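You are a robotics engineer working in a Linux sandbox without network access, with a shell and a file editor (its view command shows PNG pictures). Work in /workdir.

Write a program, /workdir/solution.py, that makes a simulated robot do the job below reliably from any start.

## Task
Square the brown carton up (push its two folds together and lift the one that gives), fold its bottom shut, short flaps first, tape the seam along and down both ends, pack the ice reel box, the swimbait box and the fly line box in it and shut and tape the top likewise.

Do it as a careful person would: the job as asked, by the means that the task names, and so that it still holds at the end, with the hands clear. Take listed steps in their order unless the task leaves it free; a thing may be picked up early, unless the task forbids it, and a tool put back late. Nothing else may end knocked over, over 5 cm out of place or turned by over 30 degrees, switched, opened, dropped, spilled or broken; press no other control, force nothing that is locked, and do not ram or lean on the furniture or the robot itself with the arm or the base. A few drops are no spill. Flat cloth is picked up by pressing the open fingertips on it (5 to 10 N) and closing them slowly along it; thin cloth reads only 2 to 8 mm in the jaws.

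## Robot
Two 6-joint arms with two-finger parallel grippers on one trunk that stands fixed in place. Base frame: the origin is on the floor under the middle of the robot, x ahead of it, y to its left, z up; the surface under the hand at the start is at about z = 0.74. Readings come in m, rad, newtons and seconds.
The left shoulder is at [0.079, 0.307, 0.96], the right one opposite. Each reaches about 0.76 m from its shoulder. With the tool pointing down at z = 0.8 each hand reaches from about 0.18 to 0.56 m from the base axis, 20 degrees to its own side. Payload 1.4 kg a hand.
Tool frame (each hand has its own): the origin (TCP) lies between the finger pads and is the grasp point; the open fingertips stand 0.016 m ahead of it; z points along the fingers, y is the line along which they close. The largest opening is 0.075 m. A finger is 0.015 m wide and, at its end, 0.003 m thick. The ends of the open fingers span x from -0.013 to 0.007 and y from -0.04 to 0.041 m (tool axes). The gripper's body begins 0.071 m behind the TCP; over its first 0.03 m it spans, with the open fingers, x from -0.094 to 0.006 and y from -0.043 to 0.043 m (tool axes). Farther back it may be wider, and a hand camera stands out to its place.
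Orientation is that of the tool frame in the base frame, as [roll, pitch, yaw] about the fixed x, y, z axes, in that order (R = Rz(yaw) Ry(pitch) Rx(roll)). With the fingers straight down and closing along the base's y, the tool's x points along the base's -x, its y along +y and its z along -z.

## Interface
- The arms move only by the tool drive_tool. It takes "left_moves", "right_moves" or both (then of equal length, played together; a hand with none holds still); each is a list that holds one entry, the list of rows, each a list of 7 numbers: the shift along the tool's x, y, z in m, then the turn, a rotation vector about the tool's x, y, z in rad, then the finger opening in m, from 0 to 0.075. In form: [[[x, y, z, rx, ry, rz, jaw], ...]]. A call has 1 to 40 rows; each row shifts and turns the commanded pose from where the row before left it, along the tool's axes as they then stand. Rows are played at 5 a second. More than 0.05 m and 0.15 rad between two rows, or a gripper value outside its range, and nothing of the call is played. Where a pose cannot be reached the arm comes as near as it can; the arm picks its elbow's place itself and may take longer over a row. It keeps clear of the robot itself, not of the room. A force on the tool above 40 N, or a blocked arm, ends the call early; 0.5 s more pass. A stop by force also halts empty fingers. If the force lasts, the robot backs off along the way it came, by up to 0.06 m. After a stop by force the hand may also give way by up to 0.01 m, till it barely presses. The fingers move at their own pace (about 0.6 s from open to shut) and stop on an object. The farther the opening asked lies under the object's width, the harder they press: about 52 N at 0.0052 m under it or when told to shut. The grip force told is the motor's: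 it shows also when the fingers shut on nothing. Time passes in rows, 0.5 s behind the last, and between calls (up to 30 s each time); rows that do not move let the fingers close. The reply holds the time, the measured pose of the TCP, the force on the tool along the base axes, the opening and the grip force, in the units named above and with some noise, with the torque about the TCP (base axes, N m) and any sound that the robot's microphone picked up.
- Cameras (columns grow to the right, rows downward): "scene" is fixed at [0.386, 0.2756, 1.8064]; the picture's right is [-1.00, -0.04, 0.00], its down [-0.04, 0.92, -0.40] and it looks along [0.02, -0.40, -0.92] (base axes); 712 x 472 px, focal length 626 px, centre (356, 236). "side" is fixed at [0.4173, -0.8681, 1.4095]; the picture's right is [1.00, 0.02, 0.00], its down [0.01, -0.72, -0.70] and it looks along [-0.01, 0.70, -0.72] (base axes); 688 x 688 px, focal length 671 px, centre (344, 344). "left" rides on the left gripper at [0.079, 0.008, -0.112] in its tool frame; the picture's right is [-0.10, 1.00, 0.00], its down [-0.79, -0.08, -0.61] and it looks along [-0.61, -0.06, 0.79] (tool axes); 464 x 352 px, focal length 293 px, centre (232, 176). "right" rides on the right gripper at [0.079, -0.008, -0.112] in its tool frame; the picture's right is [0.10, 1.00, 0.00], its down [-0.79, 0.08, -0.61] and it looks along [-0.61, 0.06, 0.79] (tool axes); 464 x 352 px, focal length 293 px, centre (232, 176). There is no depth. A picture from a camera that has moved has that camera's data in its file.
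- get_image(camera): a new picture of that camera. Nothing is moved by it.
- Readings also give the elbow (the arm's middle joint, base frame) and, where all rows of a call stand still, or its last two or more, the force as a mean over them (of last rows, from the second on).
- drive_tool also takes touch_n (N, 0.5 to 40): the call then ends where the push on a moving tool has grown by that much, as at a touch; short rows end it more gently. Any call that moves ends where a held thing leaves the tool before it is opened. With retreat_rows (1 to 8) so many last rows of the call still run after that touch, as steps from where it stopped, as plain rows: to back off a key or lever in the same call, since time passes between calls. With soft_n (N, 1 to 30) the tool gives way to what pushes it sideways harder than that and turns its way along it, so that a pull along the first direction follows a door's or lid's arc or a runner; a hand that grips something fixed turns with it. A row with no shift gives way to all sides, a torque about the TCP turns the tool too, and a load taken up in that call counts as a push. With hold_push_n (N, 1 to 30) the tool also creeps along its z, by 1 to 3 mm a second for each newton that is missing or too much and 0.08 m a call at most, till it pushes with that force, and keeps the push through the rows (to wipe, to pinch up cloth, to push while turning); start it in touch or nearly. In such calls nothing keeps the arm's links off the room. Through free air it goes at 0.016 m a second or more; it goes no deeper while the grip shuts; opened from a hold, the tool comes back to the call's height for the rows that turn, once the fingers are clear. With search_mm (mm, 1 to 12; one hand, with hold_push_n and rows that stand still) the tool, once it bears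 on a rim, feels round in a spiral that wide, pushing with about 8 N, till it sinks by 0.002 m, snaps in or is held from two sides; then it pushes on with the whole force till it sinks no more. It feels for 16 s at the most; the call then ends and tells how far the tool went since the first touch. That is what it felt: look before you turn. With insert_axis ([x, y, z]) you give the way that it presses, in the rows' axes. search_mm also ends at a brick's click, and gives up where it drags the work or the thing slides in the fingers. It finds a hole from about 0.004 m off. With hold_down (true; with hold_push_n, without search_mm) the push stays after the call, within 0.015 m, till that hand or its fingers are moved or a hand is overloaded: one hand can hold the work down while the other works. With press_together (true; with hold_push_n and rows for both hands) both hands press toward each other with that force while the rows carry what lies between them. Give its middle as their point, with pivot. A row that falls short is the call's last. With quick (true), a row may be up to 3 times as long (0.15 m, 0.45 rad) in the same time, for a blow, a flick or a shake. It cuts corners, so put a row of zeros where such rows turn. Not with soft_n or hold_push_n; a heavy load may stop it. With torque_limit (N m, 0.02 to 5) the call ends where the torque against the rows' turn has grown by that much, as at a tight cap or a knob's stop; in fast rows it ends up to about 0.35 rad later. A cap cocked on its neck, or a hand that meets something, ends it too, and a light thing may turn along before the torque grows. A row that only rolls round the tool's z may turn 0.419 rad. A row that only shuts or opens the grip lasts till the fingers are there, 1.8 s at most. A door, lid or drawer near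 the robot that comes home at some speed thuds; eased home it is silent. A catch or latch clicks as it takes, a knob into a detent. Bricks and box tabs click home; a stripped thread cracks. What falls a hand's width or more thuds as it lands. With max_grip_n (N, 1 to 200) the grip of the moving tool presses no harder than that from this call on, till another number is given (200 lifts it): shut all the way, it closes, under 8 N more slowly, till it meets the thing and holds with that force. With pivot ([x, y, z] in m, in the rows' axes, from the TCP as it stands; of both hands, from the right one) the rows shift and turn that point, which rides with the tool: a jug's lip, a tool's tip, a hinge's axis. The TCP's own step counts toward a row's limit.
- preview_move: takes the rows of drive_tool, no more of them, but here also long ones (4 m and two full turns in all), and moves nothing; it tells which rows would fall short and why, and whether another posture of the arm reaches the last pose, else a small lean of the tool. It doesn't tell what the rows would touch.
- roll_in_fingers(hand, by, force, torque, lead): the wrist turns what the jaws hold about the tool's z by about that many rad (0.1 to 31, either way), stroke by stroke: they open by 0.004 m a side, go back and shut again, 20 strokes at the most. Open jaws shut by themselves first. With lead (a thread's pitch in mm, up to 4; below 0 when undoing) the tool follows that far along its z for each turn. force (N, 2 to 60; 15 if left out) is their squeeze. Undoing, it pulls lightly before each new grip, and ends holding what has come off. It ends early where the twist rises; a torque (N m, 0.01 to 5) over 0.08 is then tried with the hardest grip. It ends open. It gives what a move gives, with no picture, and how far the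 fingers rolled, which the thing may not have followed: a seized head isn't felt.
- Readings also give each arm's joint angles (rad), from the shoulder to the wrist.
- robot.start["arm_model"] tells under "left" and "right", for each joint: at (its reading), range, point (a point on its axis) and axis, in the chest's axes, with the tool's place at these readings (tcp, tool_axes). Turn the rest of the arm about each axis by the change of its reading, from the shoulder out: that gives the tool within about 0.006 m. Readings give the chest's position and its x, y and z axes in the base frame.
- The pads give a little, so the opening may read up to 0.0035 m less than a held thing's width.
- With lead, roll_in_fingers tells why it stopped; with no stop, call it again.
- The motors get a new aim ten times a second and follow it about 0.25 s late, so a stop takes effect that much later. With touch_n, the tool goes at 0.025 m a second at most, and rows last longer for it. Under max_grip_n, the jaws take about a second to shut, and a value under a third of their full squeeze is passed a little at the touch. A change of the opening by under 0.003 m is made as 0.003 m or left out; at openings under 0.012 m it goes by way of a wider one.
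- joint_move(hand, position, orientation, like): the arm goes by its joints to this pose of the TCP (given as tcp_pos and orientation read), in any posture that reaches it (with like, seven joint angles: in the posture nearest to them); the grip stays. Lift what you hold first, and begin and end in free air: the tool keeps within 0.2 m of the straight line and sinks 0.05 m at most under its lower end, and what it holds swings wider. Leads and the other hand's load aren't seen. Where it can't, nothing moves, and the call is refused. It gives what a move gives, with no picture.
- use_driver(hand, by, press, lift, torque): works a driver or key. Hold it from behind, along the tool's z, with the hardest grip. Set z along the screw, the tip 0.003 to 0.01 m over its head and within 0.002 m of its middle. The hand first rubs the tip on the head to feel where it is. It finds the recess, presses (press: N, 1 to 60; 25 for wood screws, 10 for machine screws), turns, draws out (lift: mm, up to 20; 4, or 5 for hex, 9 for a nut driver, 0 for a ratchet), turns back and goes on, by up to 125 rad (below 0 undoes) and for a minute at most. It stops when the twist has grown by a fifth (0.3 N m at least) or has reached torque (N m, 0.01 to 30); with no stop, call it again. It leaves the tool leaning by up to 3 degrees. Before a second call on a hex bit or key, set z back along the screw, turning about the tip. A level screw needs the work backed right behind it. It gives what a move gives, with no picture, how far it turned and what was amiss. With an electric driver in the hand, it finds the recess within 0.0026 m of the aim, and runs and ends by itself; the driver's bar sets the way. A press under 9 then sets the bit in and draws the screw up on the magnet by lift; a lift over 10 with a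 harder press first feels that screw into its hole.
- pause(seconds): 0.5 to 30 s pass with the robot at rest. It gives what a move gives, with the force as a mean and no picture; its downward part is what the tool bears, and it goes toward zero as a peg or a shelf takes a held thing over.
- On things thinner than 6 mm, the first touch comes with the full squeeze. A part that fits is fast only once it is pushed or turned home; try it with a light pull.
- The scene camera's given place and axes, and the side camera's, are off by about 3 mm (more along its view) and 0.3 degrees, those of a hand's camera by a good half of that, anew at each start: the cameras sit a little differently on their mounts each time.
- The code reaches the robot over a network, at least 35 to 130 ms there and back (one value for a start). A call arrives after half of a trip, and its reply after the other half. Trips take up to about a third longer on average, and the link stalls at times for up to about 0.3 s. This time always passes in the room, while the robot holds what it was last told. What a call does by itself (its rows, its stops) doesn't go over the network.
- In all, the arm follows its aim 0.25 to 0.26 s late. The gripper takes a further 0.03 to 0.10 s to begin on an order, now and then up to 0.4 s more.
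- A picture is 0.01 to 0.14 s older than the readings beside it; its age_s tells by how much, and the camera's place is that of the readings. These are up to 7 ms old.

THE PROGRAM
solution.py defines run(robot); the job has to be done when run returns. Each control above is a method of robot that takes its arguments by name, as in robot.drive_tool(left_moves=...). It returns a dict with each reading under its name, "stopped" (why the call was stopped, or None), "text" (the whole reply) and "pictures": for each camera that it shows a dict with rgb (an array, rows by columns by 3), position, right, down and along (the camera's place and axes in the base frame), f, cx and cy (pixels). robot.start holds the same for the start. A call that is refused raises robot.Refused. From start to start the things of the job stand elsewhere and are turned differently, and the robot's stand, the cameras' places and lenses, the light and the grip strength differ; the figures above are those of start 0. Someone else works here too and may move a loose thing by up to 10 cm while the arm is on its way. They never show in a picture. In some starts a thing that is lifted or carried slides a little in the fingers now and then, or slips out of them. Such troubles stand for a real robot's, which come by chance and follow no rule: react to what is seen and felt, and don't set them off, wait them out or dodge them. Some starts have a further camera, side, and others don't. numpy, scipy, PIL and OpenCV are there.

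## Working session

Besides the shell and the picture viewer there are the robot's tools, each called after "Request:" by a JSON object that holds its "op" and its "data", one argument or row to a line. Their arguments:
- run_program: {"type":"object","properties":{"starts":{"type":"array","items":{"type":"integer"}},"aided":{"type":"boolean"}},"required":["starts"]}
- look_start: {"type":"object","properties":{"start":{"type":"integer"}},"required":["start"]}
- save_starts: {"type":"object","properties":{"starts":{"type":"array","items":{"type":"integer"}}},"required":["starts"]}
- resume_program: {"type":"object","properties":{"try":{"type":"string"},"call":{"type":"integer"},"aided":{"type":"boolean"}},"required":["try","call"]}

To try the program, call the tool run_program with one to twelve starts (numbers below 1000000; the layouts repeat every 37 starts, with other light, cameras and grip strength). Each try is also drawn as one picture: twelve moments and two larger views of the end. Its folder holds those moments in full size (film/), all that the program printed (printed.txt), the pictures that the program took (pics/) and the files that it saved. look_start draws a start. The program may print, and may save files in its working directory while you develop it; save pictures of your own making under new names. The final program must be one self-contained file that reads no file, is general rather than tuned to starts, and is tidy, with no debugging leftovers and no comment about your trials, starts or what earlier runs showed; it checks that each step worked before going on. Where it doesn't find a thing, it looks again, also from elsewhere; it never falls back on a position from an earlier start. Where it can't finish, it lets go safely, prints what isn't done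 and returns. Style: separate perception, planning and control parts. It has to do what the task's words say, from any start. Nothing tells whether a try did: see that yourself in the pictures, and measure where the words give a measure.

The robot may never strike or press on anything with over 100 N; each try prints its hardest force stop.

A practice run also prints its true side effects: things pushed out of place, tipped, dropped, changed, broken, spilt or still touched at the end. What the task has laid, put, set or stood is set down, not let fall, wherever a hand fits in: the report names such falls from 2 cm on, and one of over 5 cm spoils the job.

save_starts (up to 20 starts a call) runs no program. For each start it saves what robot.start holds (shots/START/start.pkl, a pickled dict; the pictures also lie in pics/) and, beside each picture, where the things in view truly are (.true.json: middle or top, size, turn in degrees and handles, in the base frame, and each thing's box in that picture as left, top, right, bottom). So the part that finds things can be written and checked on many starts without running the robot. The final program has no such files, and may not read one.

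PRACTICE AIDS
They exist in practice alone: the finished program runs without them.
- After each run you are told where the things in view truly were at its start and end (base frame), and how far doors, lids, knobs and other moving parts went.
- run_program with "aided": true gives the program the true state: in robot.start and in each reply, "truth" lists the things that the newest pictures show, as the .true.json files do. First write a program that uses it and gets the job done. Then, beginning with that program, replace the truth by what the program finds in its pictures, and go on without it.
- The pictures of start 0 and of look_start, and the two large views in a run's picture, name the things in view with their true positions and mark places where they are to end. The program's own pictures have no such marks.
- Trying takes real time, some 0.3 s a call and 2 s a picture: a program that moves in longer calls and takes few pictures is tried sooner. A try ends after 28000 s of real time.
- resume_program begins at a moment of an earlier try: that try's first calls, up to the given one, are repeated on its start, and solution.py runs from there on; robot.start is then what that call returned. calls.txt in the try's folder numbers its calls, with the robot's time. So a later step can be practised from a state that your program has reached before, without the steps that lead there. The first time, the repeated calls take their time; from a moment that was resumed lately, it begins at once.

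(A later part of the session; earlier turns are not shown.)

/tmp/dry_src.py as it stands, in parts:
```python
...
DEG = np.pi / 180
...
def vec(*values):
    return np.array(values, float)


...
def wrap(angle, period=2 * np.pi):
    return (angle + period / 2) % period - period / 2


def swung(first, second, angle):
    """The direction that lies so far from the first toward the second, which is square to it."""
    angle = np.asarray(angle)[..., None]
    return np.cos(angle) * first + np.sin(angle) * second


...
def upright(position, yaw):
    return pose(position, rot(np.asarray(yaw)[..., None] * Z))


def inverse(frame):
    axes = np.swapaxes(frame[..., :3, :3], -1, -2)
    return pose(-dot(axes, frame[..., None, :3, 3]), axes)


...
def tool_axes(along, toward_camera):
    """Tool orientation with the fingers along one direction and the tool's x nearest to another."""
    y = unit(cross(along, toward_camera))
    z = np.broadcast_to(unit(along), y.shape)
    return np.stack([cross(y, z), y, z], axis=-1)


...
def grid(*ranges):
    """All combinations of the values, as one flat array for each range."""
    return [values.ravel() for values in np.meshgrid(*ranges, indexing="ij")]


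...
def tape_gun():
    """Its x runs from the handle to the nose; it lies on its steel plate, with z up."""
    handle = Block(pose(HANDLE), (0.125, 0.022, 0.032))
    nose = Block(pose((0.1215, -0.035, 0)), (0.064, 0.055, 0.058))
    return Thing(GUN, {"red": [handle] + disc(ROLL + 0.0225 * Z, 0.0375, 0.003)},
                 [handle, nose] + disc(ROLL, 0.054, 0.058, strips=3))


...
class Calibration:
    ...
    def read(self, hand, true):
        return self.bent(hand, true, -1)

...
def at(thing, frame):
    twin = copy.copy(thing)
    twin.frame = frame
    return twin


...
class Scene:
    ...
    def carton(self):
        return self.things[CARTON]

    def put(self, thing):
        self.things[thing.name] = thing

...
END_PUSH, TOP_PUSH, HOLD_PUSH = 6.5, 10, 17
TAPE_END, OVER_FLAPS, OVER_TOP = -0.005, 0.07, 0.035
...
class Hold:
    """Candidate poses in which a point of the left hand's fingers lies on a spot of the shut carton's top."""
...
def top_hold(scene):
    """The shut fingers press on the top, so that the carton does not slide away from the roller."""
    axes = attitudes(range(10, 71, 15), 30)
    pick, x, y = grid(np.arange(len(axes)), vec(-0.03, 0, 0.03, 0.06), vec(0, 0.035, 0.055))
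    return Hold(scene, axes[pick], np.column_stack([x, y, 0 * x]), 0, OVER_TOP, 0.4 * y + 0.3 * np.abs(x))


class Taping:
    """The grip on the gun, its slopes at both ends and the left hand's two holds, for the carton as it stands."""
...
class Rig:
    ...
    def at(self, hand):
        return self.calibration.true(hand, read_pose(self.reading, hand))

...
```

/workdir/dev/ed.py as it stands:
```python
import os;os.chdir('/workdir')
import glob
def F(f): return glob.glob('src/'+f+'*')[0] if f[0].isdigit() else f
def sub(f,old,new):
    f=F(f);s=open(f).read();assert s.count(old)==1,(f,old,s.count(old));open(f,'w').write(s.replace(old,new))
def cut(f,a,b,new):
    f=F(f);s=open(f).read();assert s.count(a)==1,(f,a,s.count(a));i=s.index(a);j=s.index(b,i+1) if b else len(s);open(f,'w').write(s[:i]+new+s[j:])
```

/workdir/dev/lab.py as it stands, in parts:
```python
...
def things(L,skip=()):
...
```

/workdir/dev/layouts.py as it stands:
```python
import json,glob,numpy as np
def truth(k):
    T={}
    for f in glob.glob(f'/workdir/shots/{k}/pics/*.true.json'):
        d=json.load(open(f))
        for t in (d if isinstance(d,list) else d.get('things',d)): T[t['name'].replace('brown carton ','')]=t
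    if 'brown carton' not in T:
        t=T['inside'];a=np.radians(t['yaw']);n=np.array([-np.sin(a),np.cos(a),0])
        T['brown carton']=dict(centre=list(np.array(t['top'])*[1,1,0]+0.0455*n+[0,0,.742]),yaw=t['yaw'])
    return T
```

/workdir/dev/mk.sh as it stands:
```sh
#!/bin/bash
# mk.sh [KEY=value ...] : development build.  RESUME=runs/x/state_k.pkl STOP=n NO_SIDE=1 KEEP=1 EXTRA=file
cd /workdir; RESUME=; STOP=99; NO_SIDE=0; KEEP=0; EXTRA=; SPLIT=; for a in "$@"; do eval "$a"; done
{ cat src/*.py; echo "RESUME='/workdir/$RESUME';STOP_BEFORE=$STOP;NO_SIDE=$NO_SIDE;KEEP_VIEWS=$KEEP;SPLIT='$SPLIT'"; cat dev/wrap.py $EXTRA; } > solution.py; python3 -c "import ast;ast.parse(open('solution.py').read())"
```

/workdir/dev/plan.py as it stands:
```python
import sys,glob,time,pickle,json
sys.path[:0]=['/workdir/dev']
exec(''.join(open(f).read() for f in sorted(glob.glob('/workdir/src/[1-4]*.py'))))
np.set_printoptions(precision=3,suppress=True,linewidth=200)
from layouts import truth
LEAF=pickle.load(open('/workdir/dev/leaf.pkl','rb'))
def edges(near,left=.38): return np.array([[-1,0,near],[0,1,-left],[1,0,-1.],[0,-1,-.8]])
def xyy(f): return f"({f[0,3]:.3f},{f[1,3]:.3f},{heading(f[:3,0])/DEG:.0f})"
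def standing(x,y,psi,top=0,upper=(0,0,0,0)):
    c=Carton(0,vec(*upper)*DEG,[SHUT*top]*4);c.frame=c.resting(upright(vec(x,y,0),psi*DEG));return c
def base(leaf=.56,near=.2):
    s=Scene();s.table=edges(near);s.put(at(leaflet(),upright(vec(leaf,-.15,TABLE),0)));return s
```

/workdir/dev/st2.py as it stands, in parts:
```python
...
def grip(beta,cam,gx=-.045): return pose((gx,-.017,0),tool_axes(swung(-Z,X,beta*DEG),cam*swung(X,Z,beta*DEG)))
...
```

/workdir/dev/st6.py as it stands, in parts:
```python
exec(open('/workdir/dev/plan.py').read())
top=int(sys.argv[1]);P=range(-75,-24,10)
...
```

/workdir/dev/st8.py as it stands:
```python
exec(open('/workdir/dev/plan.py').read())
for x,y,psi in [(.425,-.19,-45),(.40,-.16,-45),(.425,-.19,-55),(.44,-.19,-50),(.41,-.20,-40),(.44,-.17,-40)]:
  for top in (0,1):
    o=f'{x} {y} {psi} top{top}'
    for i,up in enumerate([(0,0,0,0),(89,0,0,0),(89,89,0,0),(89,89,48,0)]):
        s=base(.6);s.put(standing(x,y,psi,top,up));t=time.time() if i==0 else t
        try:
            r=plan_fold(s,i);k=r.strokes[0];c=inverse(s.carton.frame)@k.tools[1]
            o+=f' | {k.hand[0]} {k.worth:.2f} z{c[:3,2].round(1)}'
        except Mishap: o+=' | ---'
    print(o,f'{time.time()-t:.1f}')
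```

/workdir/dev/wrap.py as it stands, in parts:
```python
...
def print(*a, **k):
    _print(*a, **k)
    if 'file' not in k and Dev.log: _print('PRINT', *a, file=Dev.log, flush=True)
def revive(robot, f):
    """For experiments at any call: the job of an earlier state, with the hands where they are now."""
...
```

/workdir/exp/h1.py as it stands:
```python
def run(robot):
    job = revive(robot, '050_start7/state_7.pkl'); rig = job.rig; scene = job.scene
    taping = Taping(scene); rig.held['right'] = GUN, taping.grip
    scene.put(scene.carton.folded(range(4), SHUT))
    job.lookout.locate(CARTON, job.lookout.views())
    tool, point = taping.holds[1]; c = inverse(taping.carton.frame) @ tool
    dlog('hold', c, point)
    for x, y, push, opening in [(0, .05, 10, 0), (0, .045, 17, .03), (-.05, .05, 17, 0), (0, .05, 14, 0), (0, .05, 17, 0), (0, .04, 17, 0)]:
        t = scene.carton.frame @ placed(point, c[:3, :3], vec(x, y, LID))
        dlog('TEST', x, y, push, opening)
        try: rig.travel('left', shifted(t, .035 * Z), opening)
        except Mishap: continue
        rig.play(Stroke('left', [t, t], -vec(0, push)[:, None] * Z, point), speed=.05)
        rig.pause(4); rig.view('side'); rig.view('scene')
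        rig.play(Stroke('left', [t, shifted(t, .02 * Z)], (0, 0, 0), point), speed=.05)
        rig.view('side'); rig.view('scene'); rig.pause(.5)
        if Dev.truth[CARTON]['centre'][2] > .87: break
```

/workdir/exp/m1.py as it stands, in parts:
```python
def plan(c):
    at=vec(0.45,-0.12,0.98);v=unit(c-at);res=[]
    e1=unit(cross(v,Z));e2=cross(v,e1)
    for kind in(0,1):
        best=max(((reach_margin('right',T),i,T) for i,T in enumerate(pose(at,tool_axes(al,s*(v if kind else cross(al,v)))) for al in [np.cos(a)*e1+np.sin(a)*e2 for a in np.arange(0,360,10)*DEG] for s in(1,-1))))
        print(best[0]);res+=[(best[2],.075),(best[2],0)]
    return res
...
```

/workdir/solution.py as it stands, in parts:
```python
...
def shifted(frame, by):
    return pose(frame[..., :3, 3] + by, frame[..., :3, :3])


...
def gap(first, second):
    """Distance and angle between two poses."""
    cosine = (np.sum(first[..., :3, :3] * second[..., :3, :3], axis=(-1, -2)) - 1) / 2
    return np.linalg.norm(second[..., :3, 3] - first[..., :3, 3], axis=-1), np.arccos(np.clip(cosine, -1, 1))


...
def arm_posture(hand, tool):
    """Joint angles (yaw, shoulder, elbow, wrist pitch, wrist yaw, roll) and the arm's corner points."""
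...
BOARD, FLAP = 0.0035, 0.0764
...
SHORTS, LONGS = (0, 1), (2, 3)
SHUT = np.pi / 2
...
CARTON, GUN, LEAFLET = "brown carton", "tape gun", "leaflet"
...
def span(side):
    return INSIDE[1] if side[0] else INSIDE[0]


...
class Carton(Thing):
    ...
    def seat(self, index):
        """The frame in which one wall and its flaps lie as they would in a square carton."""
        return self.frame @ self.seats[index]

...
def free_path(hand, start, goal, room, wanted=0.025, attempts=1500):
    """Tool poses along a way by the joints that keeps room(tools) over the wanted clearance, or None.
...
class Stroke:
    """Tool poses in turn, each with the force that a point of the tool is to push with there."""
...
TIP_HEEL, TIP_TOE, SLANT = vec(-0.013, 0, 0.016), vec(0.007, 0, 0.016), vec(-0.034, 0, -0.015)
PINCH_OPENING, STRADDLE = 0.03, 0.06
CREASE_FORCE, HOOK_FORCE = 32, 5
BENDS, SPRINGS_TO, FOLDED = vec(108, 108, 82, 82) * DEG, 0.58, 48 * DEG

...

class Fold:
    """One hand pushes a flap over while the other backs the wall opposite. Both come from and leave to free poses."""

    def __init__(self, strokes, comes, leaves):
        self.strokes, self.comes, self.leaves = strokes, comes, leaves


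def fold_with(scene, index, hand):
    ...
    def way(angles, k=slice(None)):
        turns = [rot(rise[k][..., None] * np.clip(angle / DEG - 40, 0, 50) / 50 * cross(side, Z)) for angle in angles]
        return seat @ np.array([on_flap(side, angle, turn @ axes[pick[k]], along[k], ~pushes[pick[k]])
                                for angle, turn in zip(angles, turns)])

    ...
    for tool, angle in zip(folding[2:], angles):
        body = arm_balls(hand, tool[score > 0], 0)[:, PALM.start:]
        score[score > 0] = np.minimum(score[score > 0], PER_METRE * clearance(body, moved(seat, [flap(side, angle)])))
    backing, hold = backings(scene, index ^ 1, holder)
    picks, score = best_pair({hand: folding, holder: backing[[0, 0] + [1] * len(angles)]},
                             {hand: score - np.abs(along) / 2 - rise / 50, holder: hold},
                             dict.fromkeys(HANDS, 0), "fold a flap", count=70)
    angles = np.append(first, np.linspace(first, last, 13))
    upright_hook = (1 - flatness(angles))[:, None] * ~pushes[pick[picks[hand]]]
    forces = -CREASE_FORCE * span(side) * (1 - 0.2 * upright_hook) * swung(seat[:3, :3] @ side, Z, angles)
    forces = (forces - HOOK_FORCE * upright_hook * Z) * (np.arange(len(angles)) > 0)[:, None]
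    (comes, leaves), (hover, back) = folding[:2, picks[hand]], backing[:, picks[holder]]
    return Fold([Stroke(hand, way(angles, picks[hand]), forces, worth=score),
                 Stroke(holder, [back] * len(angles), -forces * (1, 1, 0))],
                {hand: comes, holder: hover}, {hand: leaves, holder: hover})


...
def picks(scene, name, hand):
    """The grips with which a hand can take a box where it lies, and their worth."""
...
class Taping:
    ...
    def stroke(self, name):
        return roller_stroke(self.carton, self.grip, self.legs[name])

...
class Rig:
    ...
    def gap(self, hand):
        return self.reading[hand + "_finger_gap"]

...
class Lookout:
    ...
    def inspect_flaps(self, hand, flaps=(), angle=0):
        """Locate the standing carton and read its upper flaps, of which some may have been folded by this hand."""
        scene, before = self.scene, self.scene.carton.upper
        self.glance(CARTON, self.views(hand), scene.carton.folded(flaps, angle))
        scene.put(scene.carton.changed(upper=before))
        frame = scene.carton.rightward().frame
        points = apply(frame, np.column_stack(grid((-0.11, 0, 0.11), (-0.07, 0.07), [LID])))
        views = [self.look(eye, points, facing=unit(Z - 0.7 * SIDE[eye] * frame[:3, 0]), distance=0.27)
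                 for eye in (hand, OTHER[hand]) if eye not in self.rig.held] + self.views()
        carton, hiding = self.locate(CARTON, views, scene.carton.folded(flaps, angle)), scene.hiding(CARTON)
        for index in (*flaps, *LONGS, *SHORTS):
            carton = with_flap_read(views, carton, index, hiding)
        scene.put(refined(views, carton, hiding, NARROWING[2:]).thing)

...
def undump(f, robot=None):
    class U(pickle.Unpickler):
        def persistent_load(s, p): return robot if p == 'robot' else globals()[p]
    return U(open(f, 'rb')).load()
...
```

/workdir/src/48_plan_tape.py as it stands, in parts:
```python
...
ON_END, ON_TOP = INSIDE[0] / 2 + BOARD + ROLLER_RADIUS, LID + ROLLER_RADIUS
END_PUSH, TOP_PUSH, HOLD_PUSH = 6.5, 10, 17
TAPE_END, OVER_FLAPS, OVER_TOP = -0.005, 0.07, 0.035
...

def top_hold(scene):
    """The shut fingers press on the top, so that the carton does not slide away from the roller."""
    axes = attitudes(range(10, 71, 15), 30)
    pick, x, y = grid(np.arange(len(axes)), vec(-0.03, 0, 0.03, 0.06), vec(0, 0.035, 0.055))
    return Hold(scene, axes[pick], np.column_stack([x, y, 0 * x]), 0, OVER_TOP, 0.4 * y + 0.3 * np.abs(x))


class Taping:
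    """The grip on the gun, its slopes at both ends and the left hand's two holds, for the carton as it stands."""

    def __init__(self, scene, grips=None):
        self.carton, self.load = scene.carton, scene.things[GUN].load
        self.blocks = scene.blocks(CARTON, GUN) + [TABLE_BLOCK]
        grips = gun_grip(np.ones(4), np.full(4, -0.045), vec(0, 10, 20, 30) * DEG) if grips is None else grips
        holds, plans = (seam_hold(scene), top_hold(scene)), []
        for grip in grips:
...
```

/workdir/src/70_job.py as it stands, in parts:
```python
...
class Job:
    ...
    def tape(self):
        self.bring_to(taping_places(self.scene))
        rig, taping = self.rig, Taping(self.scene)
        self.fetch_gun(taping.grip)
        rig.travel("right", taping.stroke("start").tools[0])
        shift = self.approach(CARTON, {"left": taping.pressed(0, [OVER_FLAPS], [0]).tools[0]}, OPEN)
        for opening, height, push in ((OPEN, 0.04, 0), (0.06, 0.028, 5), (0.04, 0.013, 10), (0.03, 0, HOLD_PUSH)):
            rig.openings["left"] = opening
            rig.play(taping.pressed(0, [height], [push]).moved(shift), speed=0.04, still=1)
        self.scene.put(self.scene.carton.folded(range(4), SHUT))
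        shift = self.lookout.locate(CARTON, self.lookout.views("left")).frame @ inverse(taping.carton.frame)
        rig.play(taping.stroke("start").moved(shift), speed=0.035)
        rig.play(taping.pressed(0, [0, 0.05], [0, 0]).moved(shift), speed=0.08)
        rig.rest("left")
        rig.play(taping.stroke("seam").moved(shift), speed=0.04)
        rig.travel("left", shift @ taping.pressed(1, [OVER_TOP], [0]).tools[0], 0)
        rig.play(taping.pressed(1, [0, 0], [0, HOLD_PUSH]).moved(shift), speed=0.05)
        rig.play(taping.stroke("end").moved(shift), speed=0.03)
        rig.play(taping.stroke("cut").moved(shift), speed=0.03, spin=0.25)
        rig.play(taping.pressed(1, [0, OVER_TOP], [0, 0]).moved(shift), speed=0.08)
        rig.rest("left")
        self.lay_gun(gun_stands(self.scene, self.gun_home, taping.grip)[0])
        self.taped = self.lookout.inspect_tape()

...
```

Request:
{"op": "resume_program", "data": {
  "try": "050_start7",
  "call": 330,
  "aided": true
}}

```text
start 7: the program ran to its end; ended at 645 s after 20 calls; force stops 0; side effects: order carton front bottom is still touched; order gun is still touched; picture: runs/052_start7/film.png
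truly, at the start (base frame, m): ice reel box middle [0.281, 0.12, 0.76], turned 81.0 degrees; brown carton inside top [0.281, -0.25, 0.818], turned -47.0 degrees; swimbait box middle [0.391, 0.06, 0.755], turned -91.0 degrees; fly line box middle [0.483, 0.015, 0.757], turned 31.0 degrees; brown carton back wall middle [0.416, -0.329, 0.751], turned to 178.0 degrees (shut 90.0, open 0.0); brown carton back bottom flap middle [0.351, -0.39, 0.751], turned to 0.0 degrees (shut 90.0, open 0.0); brown carton right wall middle [0.44, -0.355, 0.744], turned to 2.0 degrees (shut 90.0, open 0.0); brown carton right bottom flap middle [0.378, -0.413, 0.744], turned to -0.0 degrees (shut 90.0, open 0.0); brown carton back top flap middle [0.481, -0.268, 0.751], turned to 0.0 degrees (shut 90.0, open 0.0); brown carton front bottom flap middle [0.249, -0.28, 0.742], turned to 0.0 degrees (shut 90.0, open 0.0); brown carton left wall middle [0.29, -0.194, 0.748], turned to 2.0 degrees (shut 90.0, open 0.0); brown carton right top flap middle [0.502, -0.296, 0.744], turned to -0.0 degrees (shut 90.0, open 0.0); brown carton left bottom flap middle [0.228, -0.252, 0.748], turned to 0.0 degrees (shut 90.0, open 0.0); brown carton front top flap middle [0.378, -0.159, 0.742], turned to 0.0 degrees (shut 90.0, open 0.0); brown carton left top flap middle [0.352, -0.136, 0.748], turned to 0.0 degrees (shut 90.0, open 0.0); red tape gun middle [0.364, -0.596, 0.769], turned 10.0 degrees
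truly, at the end (base frame, m): ice reel box middle [0.322, 0.246, 0.76], turned -158.0 degrees; brown carton inside top [0.41, -0.205, 0.923], turned 144.0 degrees; swimbait box middle [0.447, 0.243, 0.755], turned -92.0 degrees; fly line box middle [0.546, 0.218, 0.757], turned 91.0 degrees; brown carton front bottom flap middle [0.433, -0.173, 0.924], turned to 90.3 degrees (shut 90.0, open 0.0); red tape gun middle [0.23, -0.069, 1.034], turned -36.0 degrees; brown carton right bottom flap middle [0.347, -0.161, 0.922], turned to 90.0 degrees (shut 90.0, open 0.0); brown carton back bottom flap middle [0.382, -0.232, 0.932], turned to 90.3 degrees (shut 90.0, open 0.0); brown carton left bottom flap middle [0.468, -0.245, 0.927], turned to 90.2 degrees (shut 90.0, open 0.0); brown carton right wall middle [0.315, -0.143, 0.874], turned to 87.4 degrees (shut 90.0, open 0.0); brown carton left wall middle [0.496, -0.273, 0.882], turned to 87.4 degrees (shut 90.0, open 0.0); brown carton back wall middle [0.358, -0.268, 0.886], turned to 92.6 degrees (shut 90.0, open 0.0); brown carton front top flap middle [0.45, -0.157, 0.782], turned to -0.2 degrees (shut 90.0, open 0.0); brown carton right top flap middle [0.312, -0.152, 0.79], turned to 0.0 degrees (shut 90.0, open 0.0); brown carton left top flap middle [0.494, -0.282, 0.798], turned to -0.0 degrees (shut 90.0, open 0.0); brown carton back top flap middle [0.356, -0.277, 0.798], turned to 1.4 degrees (shut 90.0, open 0.0)
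truly, parts that move: brown carton back wall turns from 90 (shut) to 0 (open) degrees: 178 at the start, 92.6 to 178 on the way, 92.6 at the end; brown carton back bottom flap turns from 90 (shut) to 0 (open) degrees: 0 at the start, 0 to 90.3 on the way, 90.3 at the end; brown carton right wall turns from 90 (shut) to 0 (open) degrees: 2 at the start, 2 to 87.4 on the way, 87.4 at the end; brown carton right bottom flap turns from 90 (shut) to 0 (open) degrees: -0 at the start, -0 to 90.1 on the way, 90 at the end; brown carton back top flap turns from 90 (shut) to 0 (open) degrees: 0 at the start, 0 to 2.3 on the way, 1.4 at the end; brown carton front bottom flap turns from 90 (shut) to 0 (open) degrees: 0 at the start, 0 to 90.3 on the way, 90.3 at the end; brown carton left wall turns from 90 (shut) to 0 (open) degrees: 2 at the start, 2 to 87.4 on the way, 87.4 at the end; brown carton right top flap turns from 90 (shut) to 0 (open) degrees: -0 at the start, -0 to -0 on the way, 0 at the end
```

```bash
cd /workdir && cat runs/052_start7/log.txt | grep -v 'fit ' | sed -E 's/ +/ /g' | cut -c1-220
```

```text
[2 618s] LOC brown carton (0.408,-0.200,0.867,-36) ['sc', 'si'] err[0.9 2. 1. ] +0.4d lean-3.6 up[90. 90. 90. 90.] w87 b 90 90 90 90 t -0? 0 2? 1 @0.456,-0.143,0.866 y143 t90
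[2 618s] hold [[-0.836 0.285 0.47 -0.002]
 [-0.285 0.507 -0.814 0.05 ]
 [-0.47 -0.814 -0.342 0.061]
 [ 0. 0. 0. 1. ]] [0.007 0. 0.016]
[2 618s] TEST 0 0.05 10 0
[3 623s] run:2657>travel | l[ 0.446 -0.149 0.965] e[ 1. -2. 2.] 0.6d F[-2. 1. -0.] g0 
[4 625s] run:2659 | l[ 0.444 -0.147 0.923] e[-2. -9. 27.] 5.8d F[-1. 0. 9.] g0 f1:fbf-5 w87 b 90 90 90 90 t -0 0 2? 1 @0.456,-0.143,0.866 y143 t90
[5 629s] pause (4,) w87 b 90 90 90 90 t -0 0 2? 1 @0.456,-0.143,0.866 y143 t90
[8 632s] run:2661 | l[ 0.444 -0.149 0.948] e[-0. -2. -0.] 0.2d F[ 1. -1. -0.] g0 w87 b 90 90 90 90 t -0 0 2? 1 @0.456,-0.143,0.866 y143 t90
[11 633s] pause (0.5,) w87 b 90 90 90 90 t -0 0 2? 1 @0.456,-0.143,0.866 y143 t90
[11 633s] TEST 0 0.045 17 0.03
[12 634s] run:2657>travel | l[ 0.441 -0.152 0.964] e[-1. -1. 1.] 0.6d F[ 2. -1. -1.] g30 
[13 636s] run:2659 | l[ 0.438 -0.153 0.928] e[ -3. -17. 55.] 11.8d F[-1. 4. 21.] g28 f3:fbf-6 w87 b 90 90 90 90 t -0 0 2? 2 @0.454,-0.145,0.866 y143 t90
[14 641s] pause (4,) w87 b 90 90 90 90 t -0 0 2? 2 @0.454,-0.146,0.866 y143 t90
[17 643s] run:2661 | l[ 0.441 -0.151 0.946] e[-1. -1. -2.] 0.4d F[-1. 0. -2.] g30 f1:fbf-1 w87 b 90 90 90 90 t -0 0 2? 1 @0.454,-0.145,0.871 y144 t87
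[20 645s] pause (0.5,) w87 b 90 90 90 90 t -0 0 -0 1 @0.454,-0.145,0.871 y144 t87
```

```bash
cd /workdir
cat dev/st6.py; cat > /tmp/e.py <<'EOF'
exec(open('/workdir/dev/ed.py').read())
cut('48','def top_hold(scene):','class Taping','''def top_hold(scene):
    """Both fingertips press on the top, so that the carton does not slide away from the roller."""
    tilt, azimuth, camera, x, y = grid(np.arange(10, 71, 10) * DEG, np.arange(0, 360, 15) * DEG, vec(-1, 1),
                                       vec(-0.03, 0, 0.03, 0.06), vec(0, 0.03, 0.05))
    axes = tool_axes(swung(-Z, swung(X, Y, azimuth), tilt), camera[:, None] * swung(swung(X, Y, azimuth), Z, tilt))
    return Hold(scene, axes, np.column_stack([x, y, 0 * x]), HOLD_OPENING, OVER_TOP, 0.4 * y + 0.3 * np.abs(x))


''')
sub('48',"END_PUSH, TOP_PUSH, HOLD_PUSH = 6.5, 10, 17","END_PUSH, TOP_PUSH, HOLD_PUSH, HOLD_OPENING = 6.5, 10, 15, 0.03")
sub('70',"(0.03, 0, HOLD_PUSH)","(HOLD_OPENING, 0, HOLD_PUSH)")
sub('70',"[OVER_TOP], [0]).tools[0], 0)","[OVER_TOP], [0]).tools[0], HOLD_OPENING)")
EOF
python3 /tmp/e.py; cat > dev/st10.py <<'EOF'
exec(open('/workdir/dev/plan.py').read())
for x,y,psi in [(.425,-.19,-45),(.41,-.2,-39),(.40,-.16,-45),(.425,-.19,-55),(.44,-.19,-50),(.44,-.17,-40)]:
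  for top in (0,1):
    s=base(.6);s.put(standing(x,y,psi,top,(90,90,45,45)));s.put(at(tape_gun(),upright(vec(.4,-.55,.769),0)));t=time.time()
    o=f'{x} {y} {psi} top{top}'
    try:
        T=Taping(s);c=inverse(s.carton.frame)@T.holds[1][0]
        o+=f' {T.worth:.2f} rake{np.arctan2(T.grip[0,2],-T.grip[2,2])/DEG:.0f} slopes {T.legs["start"][0][2]} {T.legs["end"][0][2]} hold2 {c[:3,3].round(3)} z{c[:3,2].round(1)} x{c[:3,0].round(1)}'
    except Mishap: o+=' ---'
    print(o,f'{time.time()-t:.1f}')
EOF
python3 dev/st10.py
```

```text
exec(open('/workdir/dev/plan.py').read())
top=int(sys.argv[1]);P=range(-75,-24,10)
def cell(x,y,p):
    s=base(.62);s.put(at(tape_gun(),upright(vec(.45,-.6,.769),1.)));s.put(standing(x,y,p,top))
    try: t=Taping(s);return f'{t.worth:.2f}/{np.arcsin(t.grip[0,2])/DEG:2.0f}/{t.legs["start"][0][2]:4}/{t.legs["end"][0][2]}'
    except Mishap: return ' '*15
print(' '*11,*[f'{p:15}' for p in P])
t0=time.time()
for y in(-.06,-.12,-.18,-.24):
    for x in(.36,.39,.42,.45): print(f'{x:.2f} {y:+.2f} ',*[cell(x,y,p) for p in P],flush=True)
print((time.time()-t0)/16/len(P))
0.425 -0.19 -45 top0 0.28 rake20 slopes -86 -35 hold2 [-0.006  0.061  0.064] z[ 0.5 -0.8 -0.3] x[-0.2  0.3 -0.9] 0.2
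0.425 -0.19 -45 top1 0.28 rake20 slopes -86 -40 hold2 [0.024 0.061 0.064] z[ 0.5 -0.8 -0.3] x[-0.2  0.3 -0.9] 0.2
0.41 -0.2 -39 top0 0.28 rake20 slopes -86 -40 hold2 [0.051 0.059 0.064] z[ 0.7 -0.7 -0.3] x[-0.2  0.2 -0.9] 0.2
0.41 -0.2 -39 top1 0.09 rake30 slopes -86 -40 hold2 [0.053 0.057 0.066] z[ 0.6 -0.6 -0.5] x[-0.4  0.4 -0.9] 0.1
0.4 -0.16 -45 top0 0.19 rake10 slopes -86 -40 hold2 [0.024 0.061 0.064] z[ 0.5 -0.8 -0.3] x[-0.2  0.3 -0.9] 0.2
0.4 -0.16 -45 top1 0.16 rake10 slopes -86 -40 hold2 [0.023 0.057 0.066] z[ 0.6 -0.6 -0.5] x[-0.4  0.4 -0.9] 0.2
0.425 -0.19 -55 top0 0.17 rake20 slopes -86 -30 hold2 [-0.035  0.059  0.07 ] z[ 0.5 -0.8 -0.3] x[ 0.2 -0.3  0.9] 0.2
0.425 -0.19 -55 top1 0.16 rake20 slopes -86 -30 hold2 [-0.009  0.059  0.064] z[ 0.7 -0.7 -0.3] x[-0.2  0.2 -0.9] 0.2
0.44 -0.19 -50 top0 0.18 rake30 slopes -86 -30 hold2 [-0.036  0.061  0.064] z[ 0.5 -0.8 -0.3] x[-0.2  0.3 -0.9] 0.2
0.44 -0.19 -50 top1 0.19 rake30 slopes -86 -30 hold2 [0.021 0.059 0.064] z[ 0.7 -0.7 -0.3] x[-0.2  0.2 -0.9] 0.2
0.44 -0.17 -40 top0 0.33 rake20 slopes -86 -35 hold2 [0.051 0.059 0.064] z[ 0.7 -0.7 -0.3] x[-0.2  0.2 -0.9] 0.2
0.44 -0.17 -40 top1 0.19 rake30 slopes -86 -35 hold2 [0.051 0.059 0.064] z[ 0.7 -0.7 -0.3] x[-0.2  0.2 -0.9] 0.1
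```

```bash
cd /workdir && cat > /tmp/e.py <<'EOF'
exec(open('/workdir/dev/ed.py').read())
cut('44',"    upright_hook = ","    (comes, leaves), (hover, back)",'''    tools = way(angles, picks[hand])
    forces = folding_forces(seat[:3, :3] @ side, span(side), angles, tools, not pushes[pick[picks[hand]]])
    forces[0] = 0
''')
sub('44',"Stroke(hand, way(angles, picks[hand]), forces, worth=score)","Stroke(hand, tools, forces, worth=score)")
sub('44',"class Fold:",'''def folding_forces(outward, length, angles, tools, hooked):
    """The forces that bend a crease of this length, square to the finger's slant or to the flap, whichever touch."""
    slant = tools[:, :3, :3] @ (SLANT - TIP_HEEL)
    slope = np.arctan2(slant[:, 2], -slant @ outward) if hooked else SHUT
    on_edge = np.clip((SHUT - angles - slope) / (15 * DEG) + 0.5, 0, 1) * hooked
    lean = np.minimum(slope, SHUT - angles)
    lever = (FLAP - 0.024 * (1 - on_edge)) * np.sin(lean + angles)
    return -(CREASE_MOMENT * length * (1 + 0.25 * angles) / lever)[:, None] * swung(Z, outward, lean)


class Fold:''')
sub('44',"CREASE_FORCE, HOOK_FORCE = 32, 5","CREASE_MOMENT = 1.9")
sub('44',"vec(108, 108, 82, 82)","vec(108, 108, 86, 86)")
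sub('62',"        for index in (*flaps, *LONGS, *SHORTS):","        for index in (*flaps, *LONGS, *(SHORTS if carton.upper[list(LONGS)].max() < 20 * DEG else ())):")
sub('dev/st8.py',"z{c[:3,2].round(1)}'","z{c[:3,2].round(1)} F{(k.forces[[1,7,-1]]@s.carton.frame[:3,:3])[:,[i//2,2]].round().astype(int).tolist()}'.replace(', ',',')")
sub('dev/st8.py',"[(.425,-.19,-45),(.40,-.16,-45),(.425,-.19,-55),(.44,-.19,-50),(.41,-.20,-40),(.44,-.17,-40)]","[(.425,-.19,-45),(.41,-.20,-40)]")
EOF
python3 /tmp/e.py; python3 dev/st8.py; cat > dev/st11.py <<'EOF'
exec(open('/workdir/solution.py').read())
job=undump('/workdir/runs/050_start7/state_7.pkl')[0]; rig=job.rig; s=job.scene
T=Taping(s); g=s.things[GUN].frame; rig.held['right']=GUN,T.grip
room=rig.room('right',.022)
for a,b in [(shifted(g@T.grip,.03*Z),T.stroke('start').tools[0]),(T.stroke('cut').tools[-1],shifted(g@T.grip,.03*Z))]:
    t=time.time();p=np.array(free_path('right',a,b,room)); J=arm_posture('right',p)[0]
    d,an=gap(p[:-1],p[1:]);print(len(p),d.sum(),an.sum(),time.time()-t)
    for j,f,r in list(zip(J,p,room(p)))[::len(p)//12]+[(J[-1],p[-1],room(p[-1]))]: print((j/DEG).round(),f[:3,3].round(3),(f@inverse(T.grip))[:3,3].round(2),round(r,3))
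EOF
dev/mk.sh; python3 dev/st11.py
```

```text
0.425 -0.19 -45 top0 | r 0.32 z[ 0.2  0.4 -0.9] F[[-4,-3],[-4,-5],[2,-8]] | l 0.27 z[ 0.7 -0.3 -0.6] F[[5,0],[4,-5],[-2,-8]] | l 0.20 z[ 0.7  0.3 -0.6] F[[-5,-4],[-7,-6],[-1,-11]] | r 0.04 z[ 0.5 -0.2 -0.9] F[[5,-4],[7,-6],[1,-11]] 2.2
0.425 -0.19 -45 top1 | r 0.34 z[ 0.3  0.2 -0.9] F[[-4,-3],[-4,-5],[2,-8]] | l 0.34 z[ 0.5 -0.  -0.9] F[[5,0],[4,-5],[-2,-8]] | l 0.21 z[ 0.7  0.3 -0.6] F[[-5,-4],[-7,-6],[-1,-11]] | r 0.05 z[ 0.4 -0.3 -0.9] F[[5,-4],[7,-6],[1,-11]] 2.6
0.41 -0.2 -40 top0 | r 0.32 z[ 0.2  0.4 -0.9] F[[-4,-3],[-4,-5],[2,-8]] | l 0.21 z[ 0.7 -0.3 -0.6] F[[5,0],[4,-5],[-2,-8]] | l 0.20 z[ 0.7  0.3 -0.6] F[[-5,-4],[-7,-6],[-1,-11]] | r 0.04 z[ 0.5 -0.2 -0.9] F[[5,-4],[7,-6],[1,-11]] 2.2
0.41 -0.2 -40 top1 | r 0.35 z[ 0.5  0.  -0.9] F[[-4,-3],[-4,-5],[2,-8]] | l 0.27 z[ 0.5  0.  -0.9] F[[5,0],[4,-5],[-2,-8]] | l 0.20 z[ 0.7  0.3 -0.6] F[[-5,-4],[-7,-6],[-1,-11]] | r 0.05 z[ 0.4 -0.3 -0.9] F[[5,-4],[7,-6],[1,-11]] 2.6
56 1.327357300814308 6.613072083532283 0.06275272369384766
[-64.  36. 105.  30.  18. 107.] [ 0.327 -0.643  0.808] [ 0.37 -0.62  0.81] 0.043
[-68.  30.  97.  27.  14. 109.] [ 0.323 -0.728  0.891] [ 0.37 -0.71  0.89] 0.045
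[-71.  25.  88.  25.  10. 111.] [ 0.302 -0.794  0.997] [ 0.35 -0.78  1.  ] 0.045
[-72.  20.  82.  23.   8. 107.] [ 0.298 -0.813  1.092] [ 0.34 -0.8   1.09] 0.045
[-64.  19.  81.  22.  14.  85.] [ 0.372 -0.756  1.107] [ 0.41 -0.72  1.09] 0.045
[-57.  17.  80.  21.  20.  63.] [ 0.431 -0.693  1.122] [ 0.45 -0.66  1.09] 0.045
[-49.  16.  79.  19.  26.  41.] [ 0.475 -0.628  1.137] [ 0.48 -0.6   1.1 ] 0.045
[-42.  14.  78.  18.  32.  19.] [ 0.51  -0.565  1.154] [ 0.5  -0.56  1.11] 0.045
[-34.  13.  77.  17.  38.  -3.] [ 0.538 -0.501  1.176] [ 0.54 -0.51  1.13] 0.045
[-26.  11.  76.  16.  44. -25.] [ 0.559 -0.434  1.203] [ 0.57 -0.46  1.16] 0.045
[-19.  10.  75.  15.  50. -47.] [ 0.569 -0.361  1.237] [ 0.6  -0.39  1.21] 0.045
[-11.   8.  74.  14.  56. -69.] [ 0.565 -0.284  1.276] [ 0.6  -0.31  1.27] 0.045
[-10.  11.  77.  16.  59. -70.] [ 0.57  -0.263  1.23 ] [ 0.61 -0.29  1.22] 0.045
[-14.  16.  84.  21.  59. -50.] [ 0.568 -0.295  1.105] [ 0.59 -0.32  1.07] 0.045
[-16.  19.  88.  24.  58. -40.] [ 0.553 -0.307  1.05 ] [ 0.56 -0.33  1.01] 0.025
87 1.573946788504633 4.64893130396255 0.2373638153076172
[ 73. -39. 141.   4. -29. -19.] [ 0.238 -0.043  1.069] [ 0.26 -0.07  1.04] 0.016
[ 78. -42. 127.   0. -20.  -6.] [ 0.183 -0.005  1.214] [ 0.21 -0.01  1.17] 0.045
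[ 78. -42. 114.  -1. -11.   7.] [ 0.148 -0.016  1.325] [0.16 0.   1.28] 0.045
[ 62. -36. 107.   4.  -3.  22.] [ 0.203 -0.011  1.33 ] [0.21 0.01 1.29] 0.036
[ 47. -29. 101.   8.   5.  36.] [ 0.267 -0.022  1.333] [ 0.27 -0.    1.29] 0.033
[ 31. -23.  94.  12.  13.  51.] [ 0.333 -0.053  1.336] [ 0.33 -0.03  1.29] 0.045
[ 15. -16.  87.  17.  21.  65.] [ 0.395 -0.106  1.338] [ 0.38 -0.07  1.3 ] 0.045
[ -0. -10.  81.  21.  29.  79.] [ 0.446 -0.182  1.34 ] [ 0.43 -0.14  1.32] 0.045
[-16.  -3.  74.  26.  37.  94.] [ 0.479 -0.278  1.343] [ 0.47 -0.23  1.33] 0.045
[-31.   4.  67.  30.  45. 108.] [ 0.486 -0.387  1.344] [ 0.48 -0.34  1.35] 0.045
[-43.  13.  76.  31.  41. 111.] [ 0.509 -0.526  1.207] [ 0.52 -0.48  1.22] 0.045
[-52.  25.  90.  31.  31. 108.] [ 0.46  -0.622  0.998] [ 0.49 -0.59  1.01] 0.045
[-62.  36. 105.  30.  21. 106.] [ 0.345 -0.627  0.813] [ 0.38 -0.6   0.82] 0.045
[-63.  37. 107.  30.  19. 106.] [ 0.326 -0.619  0.791] [ 0.37 -0.59  0.8 ] 0.03
```

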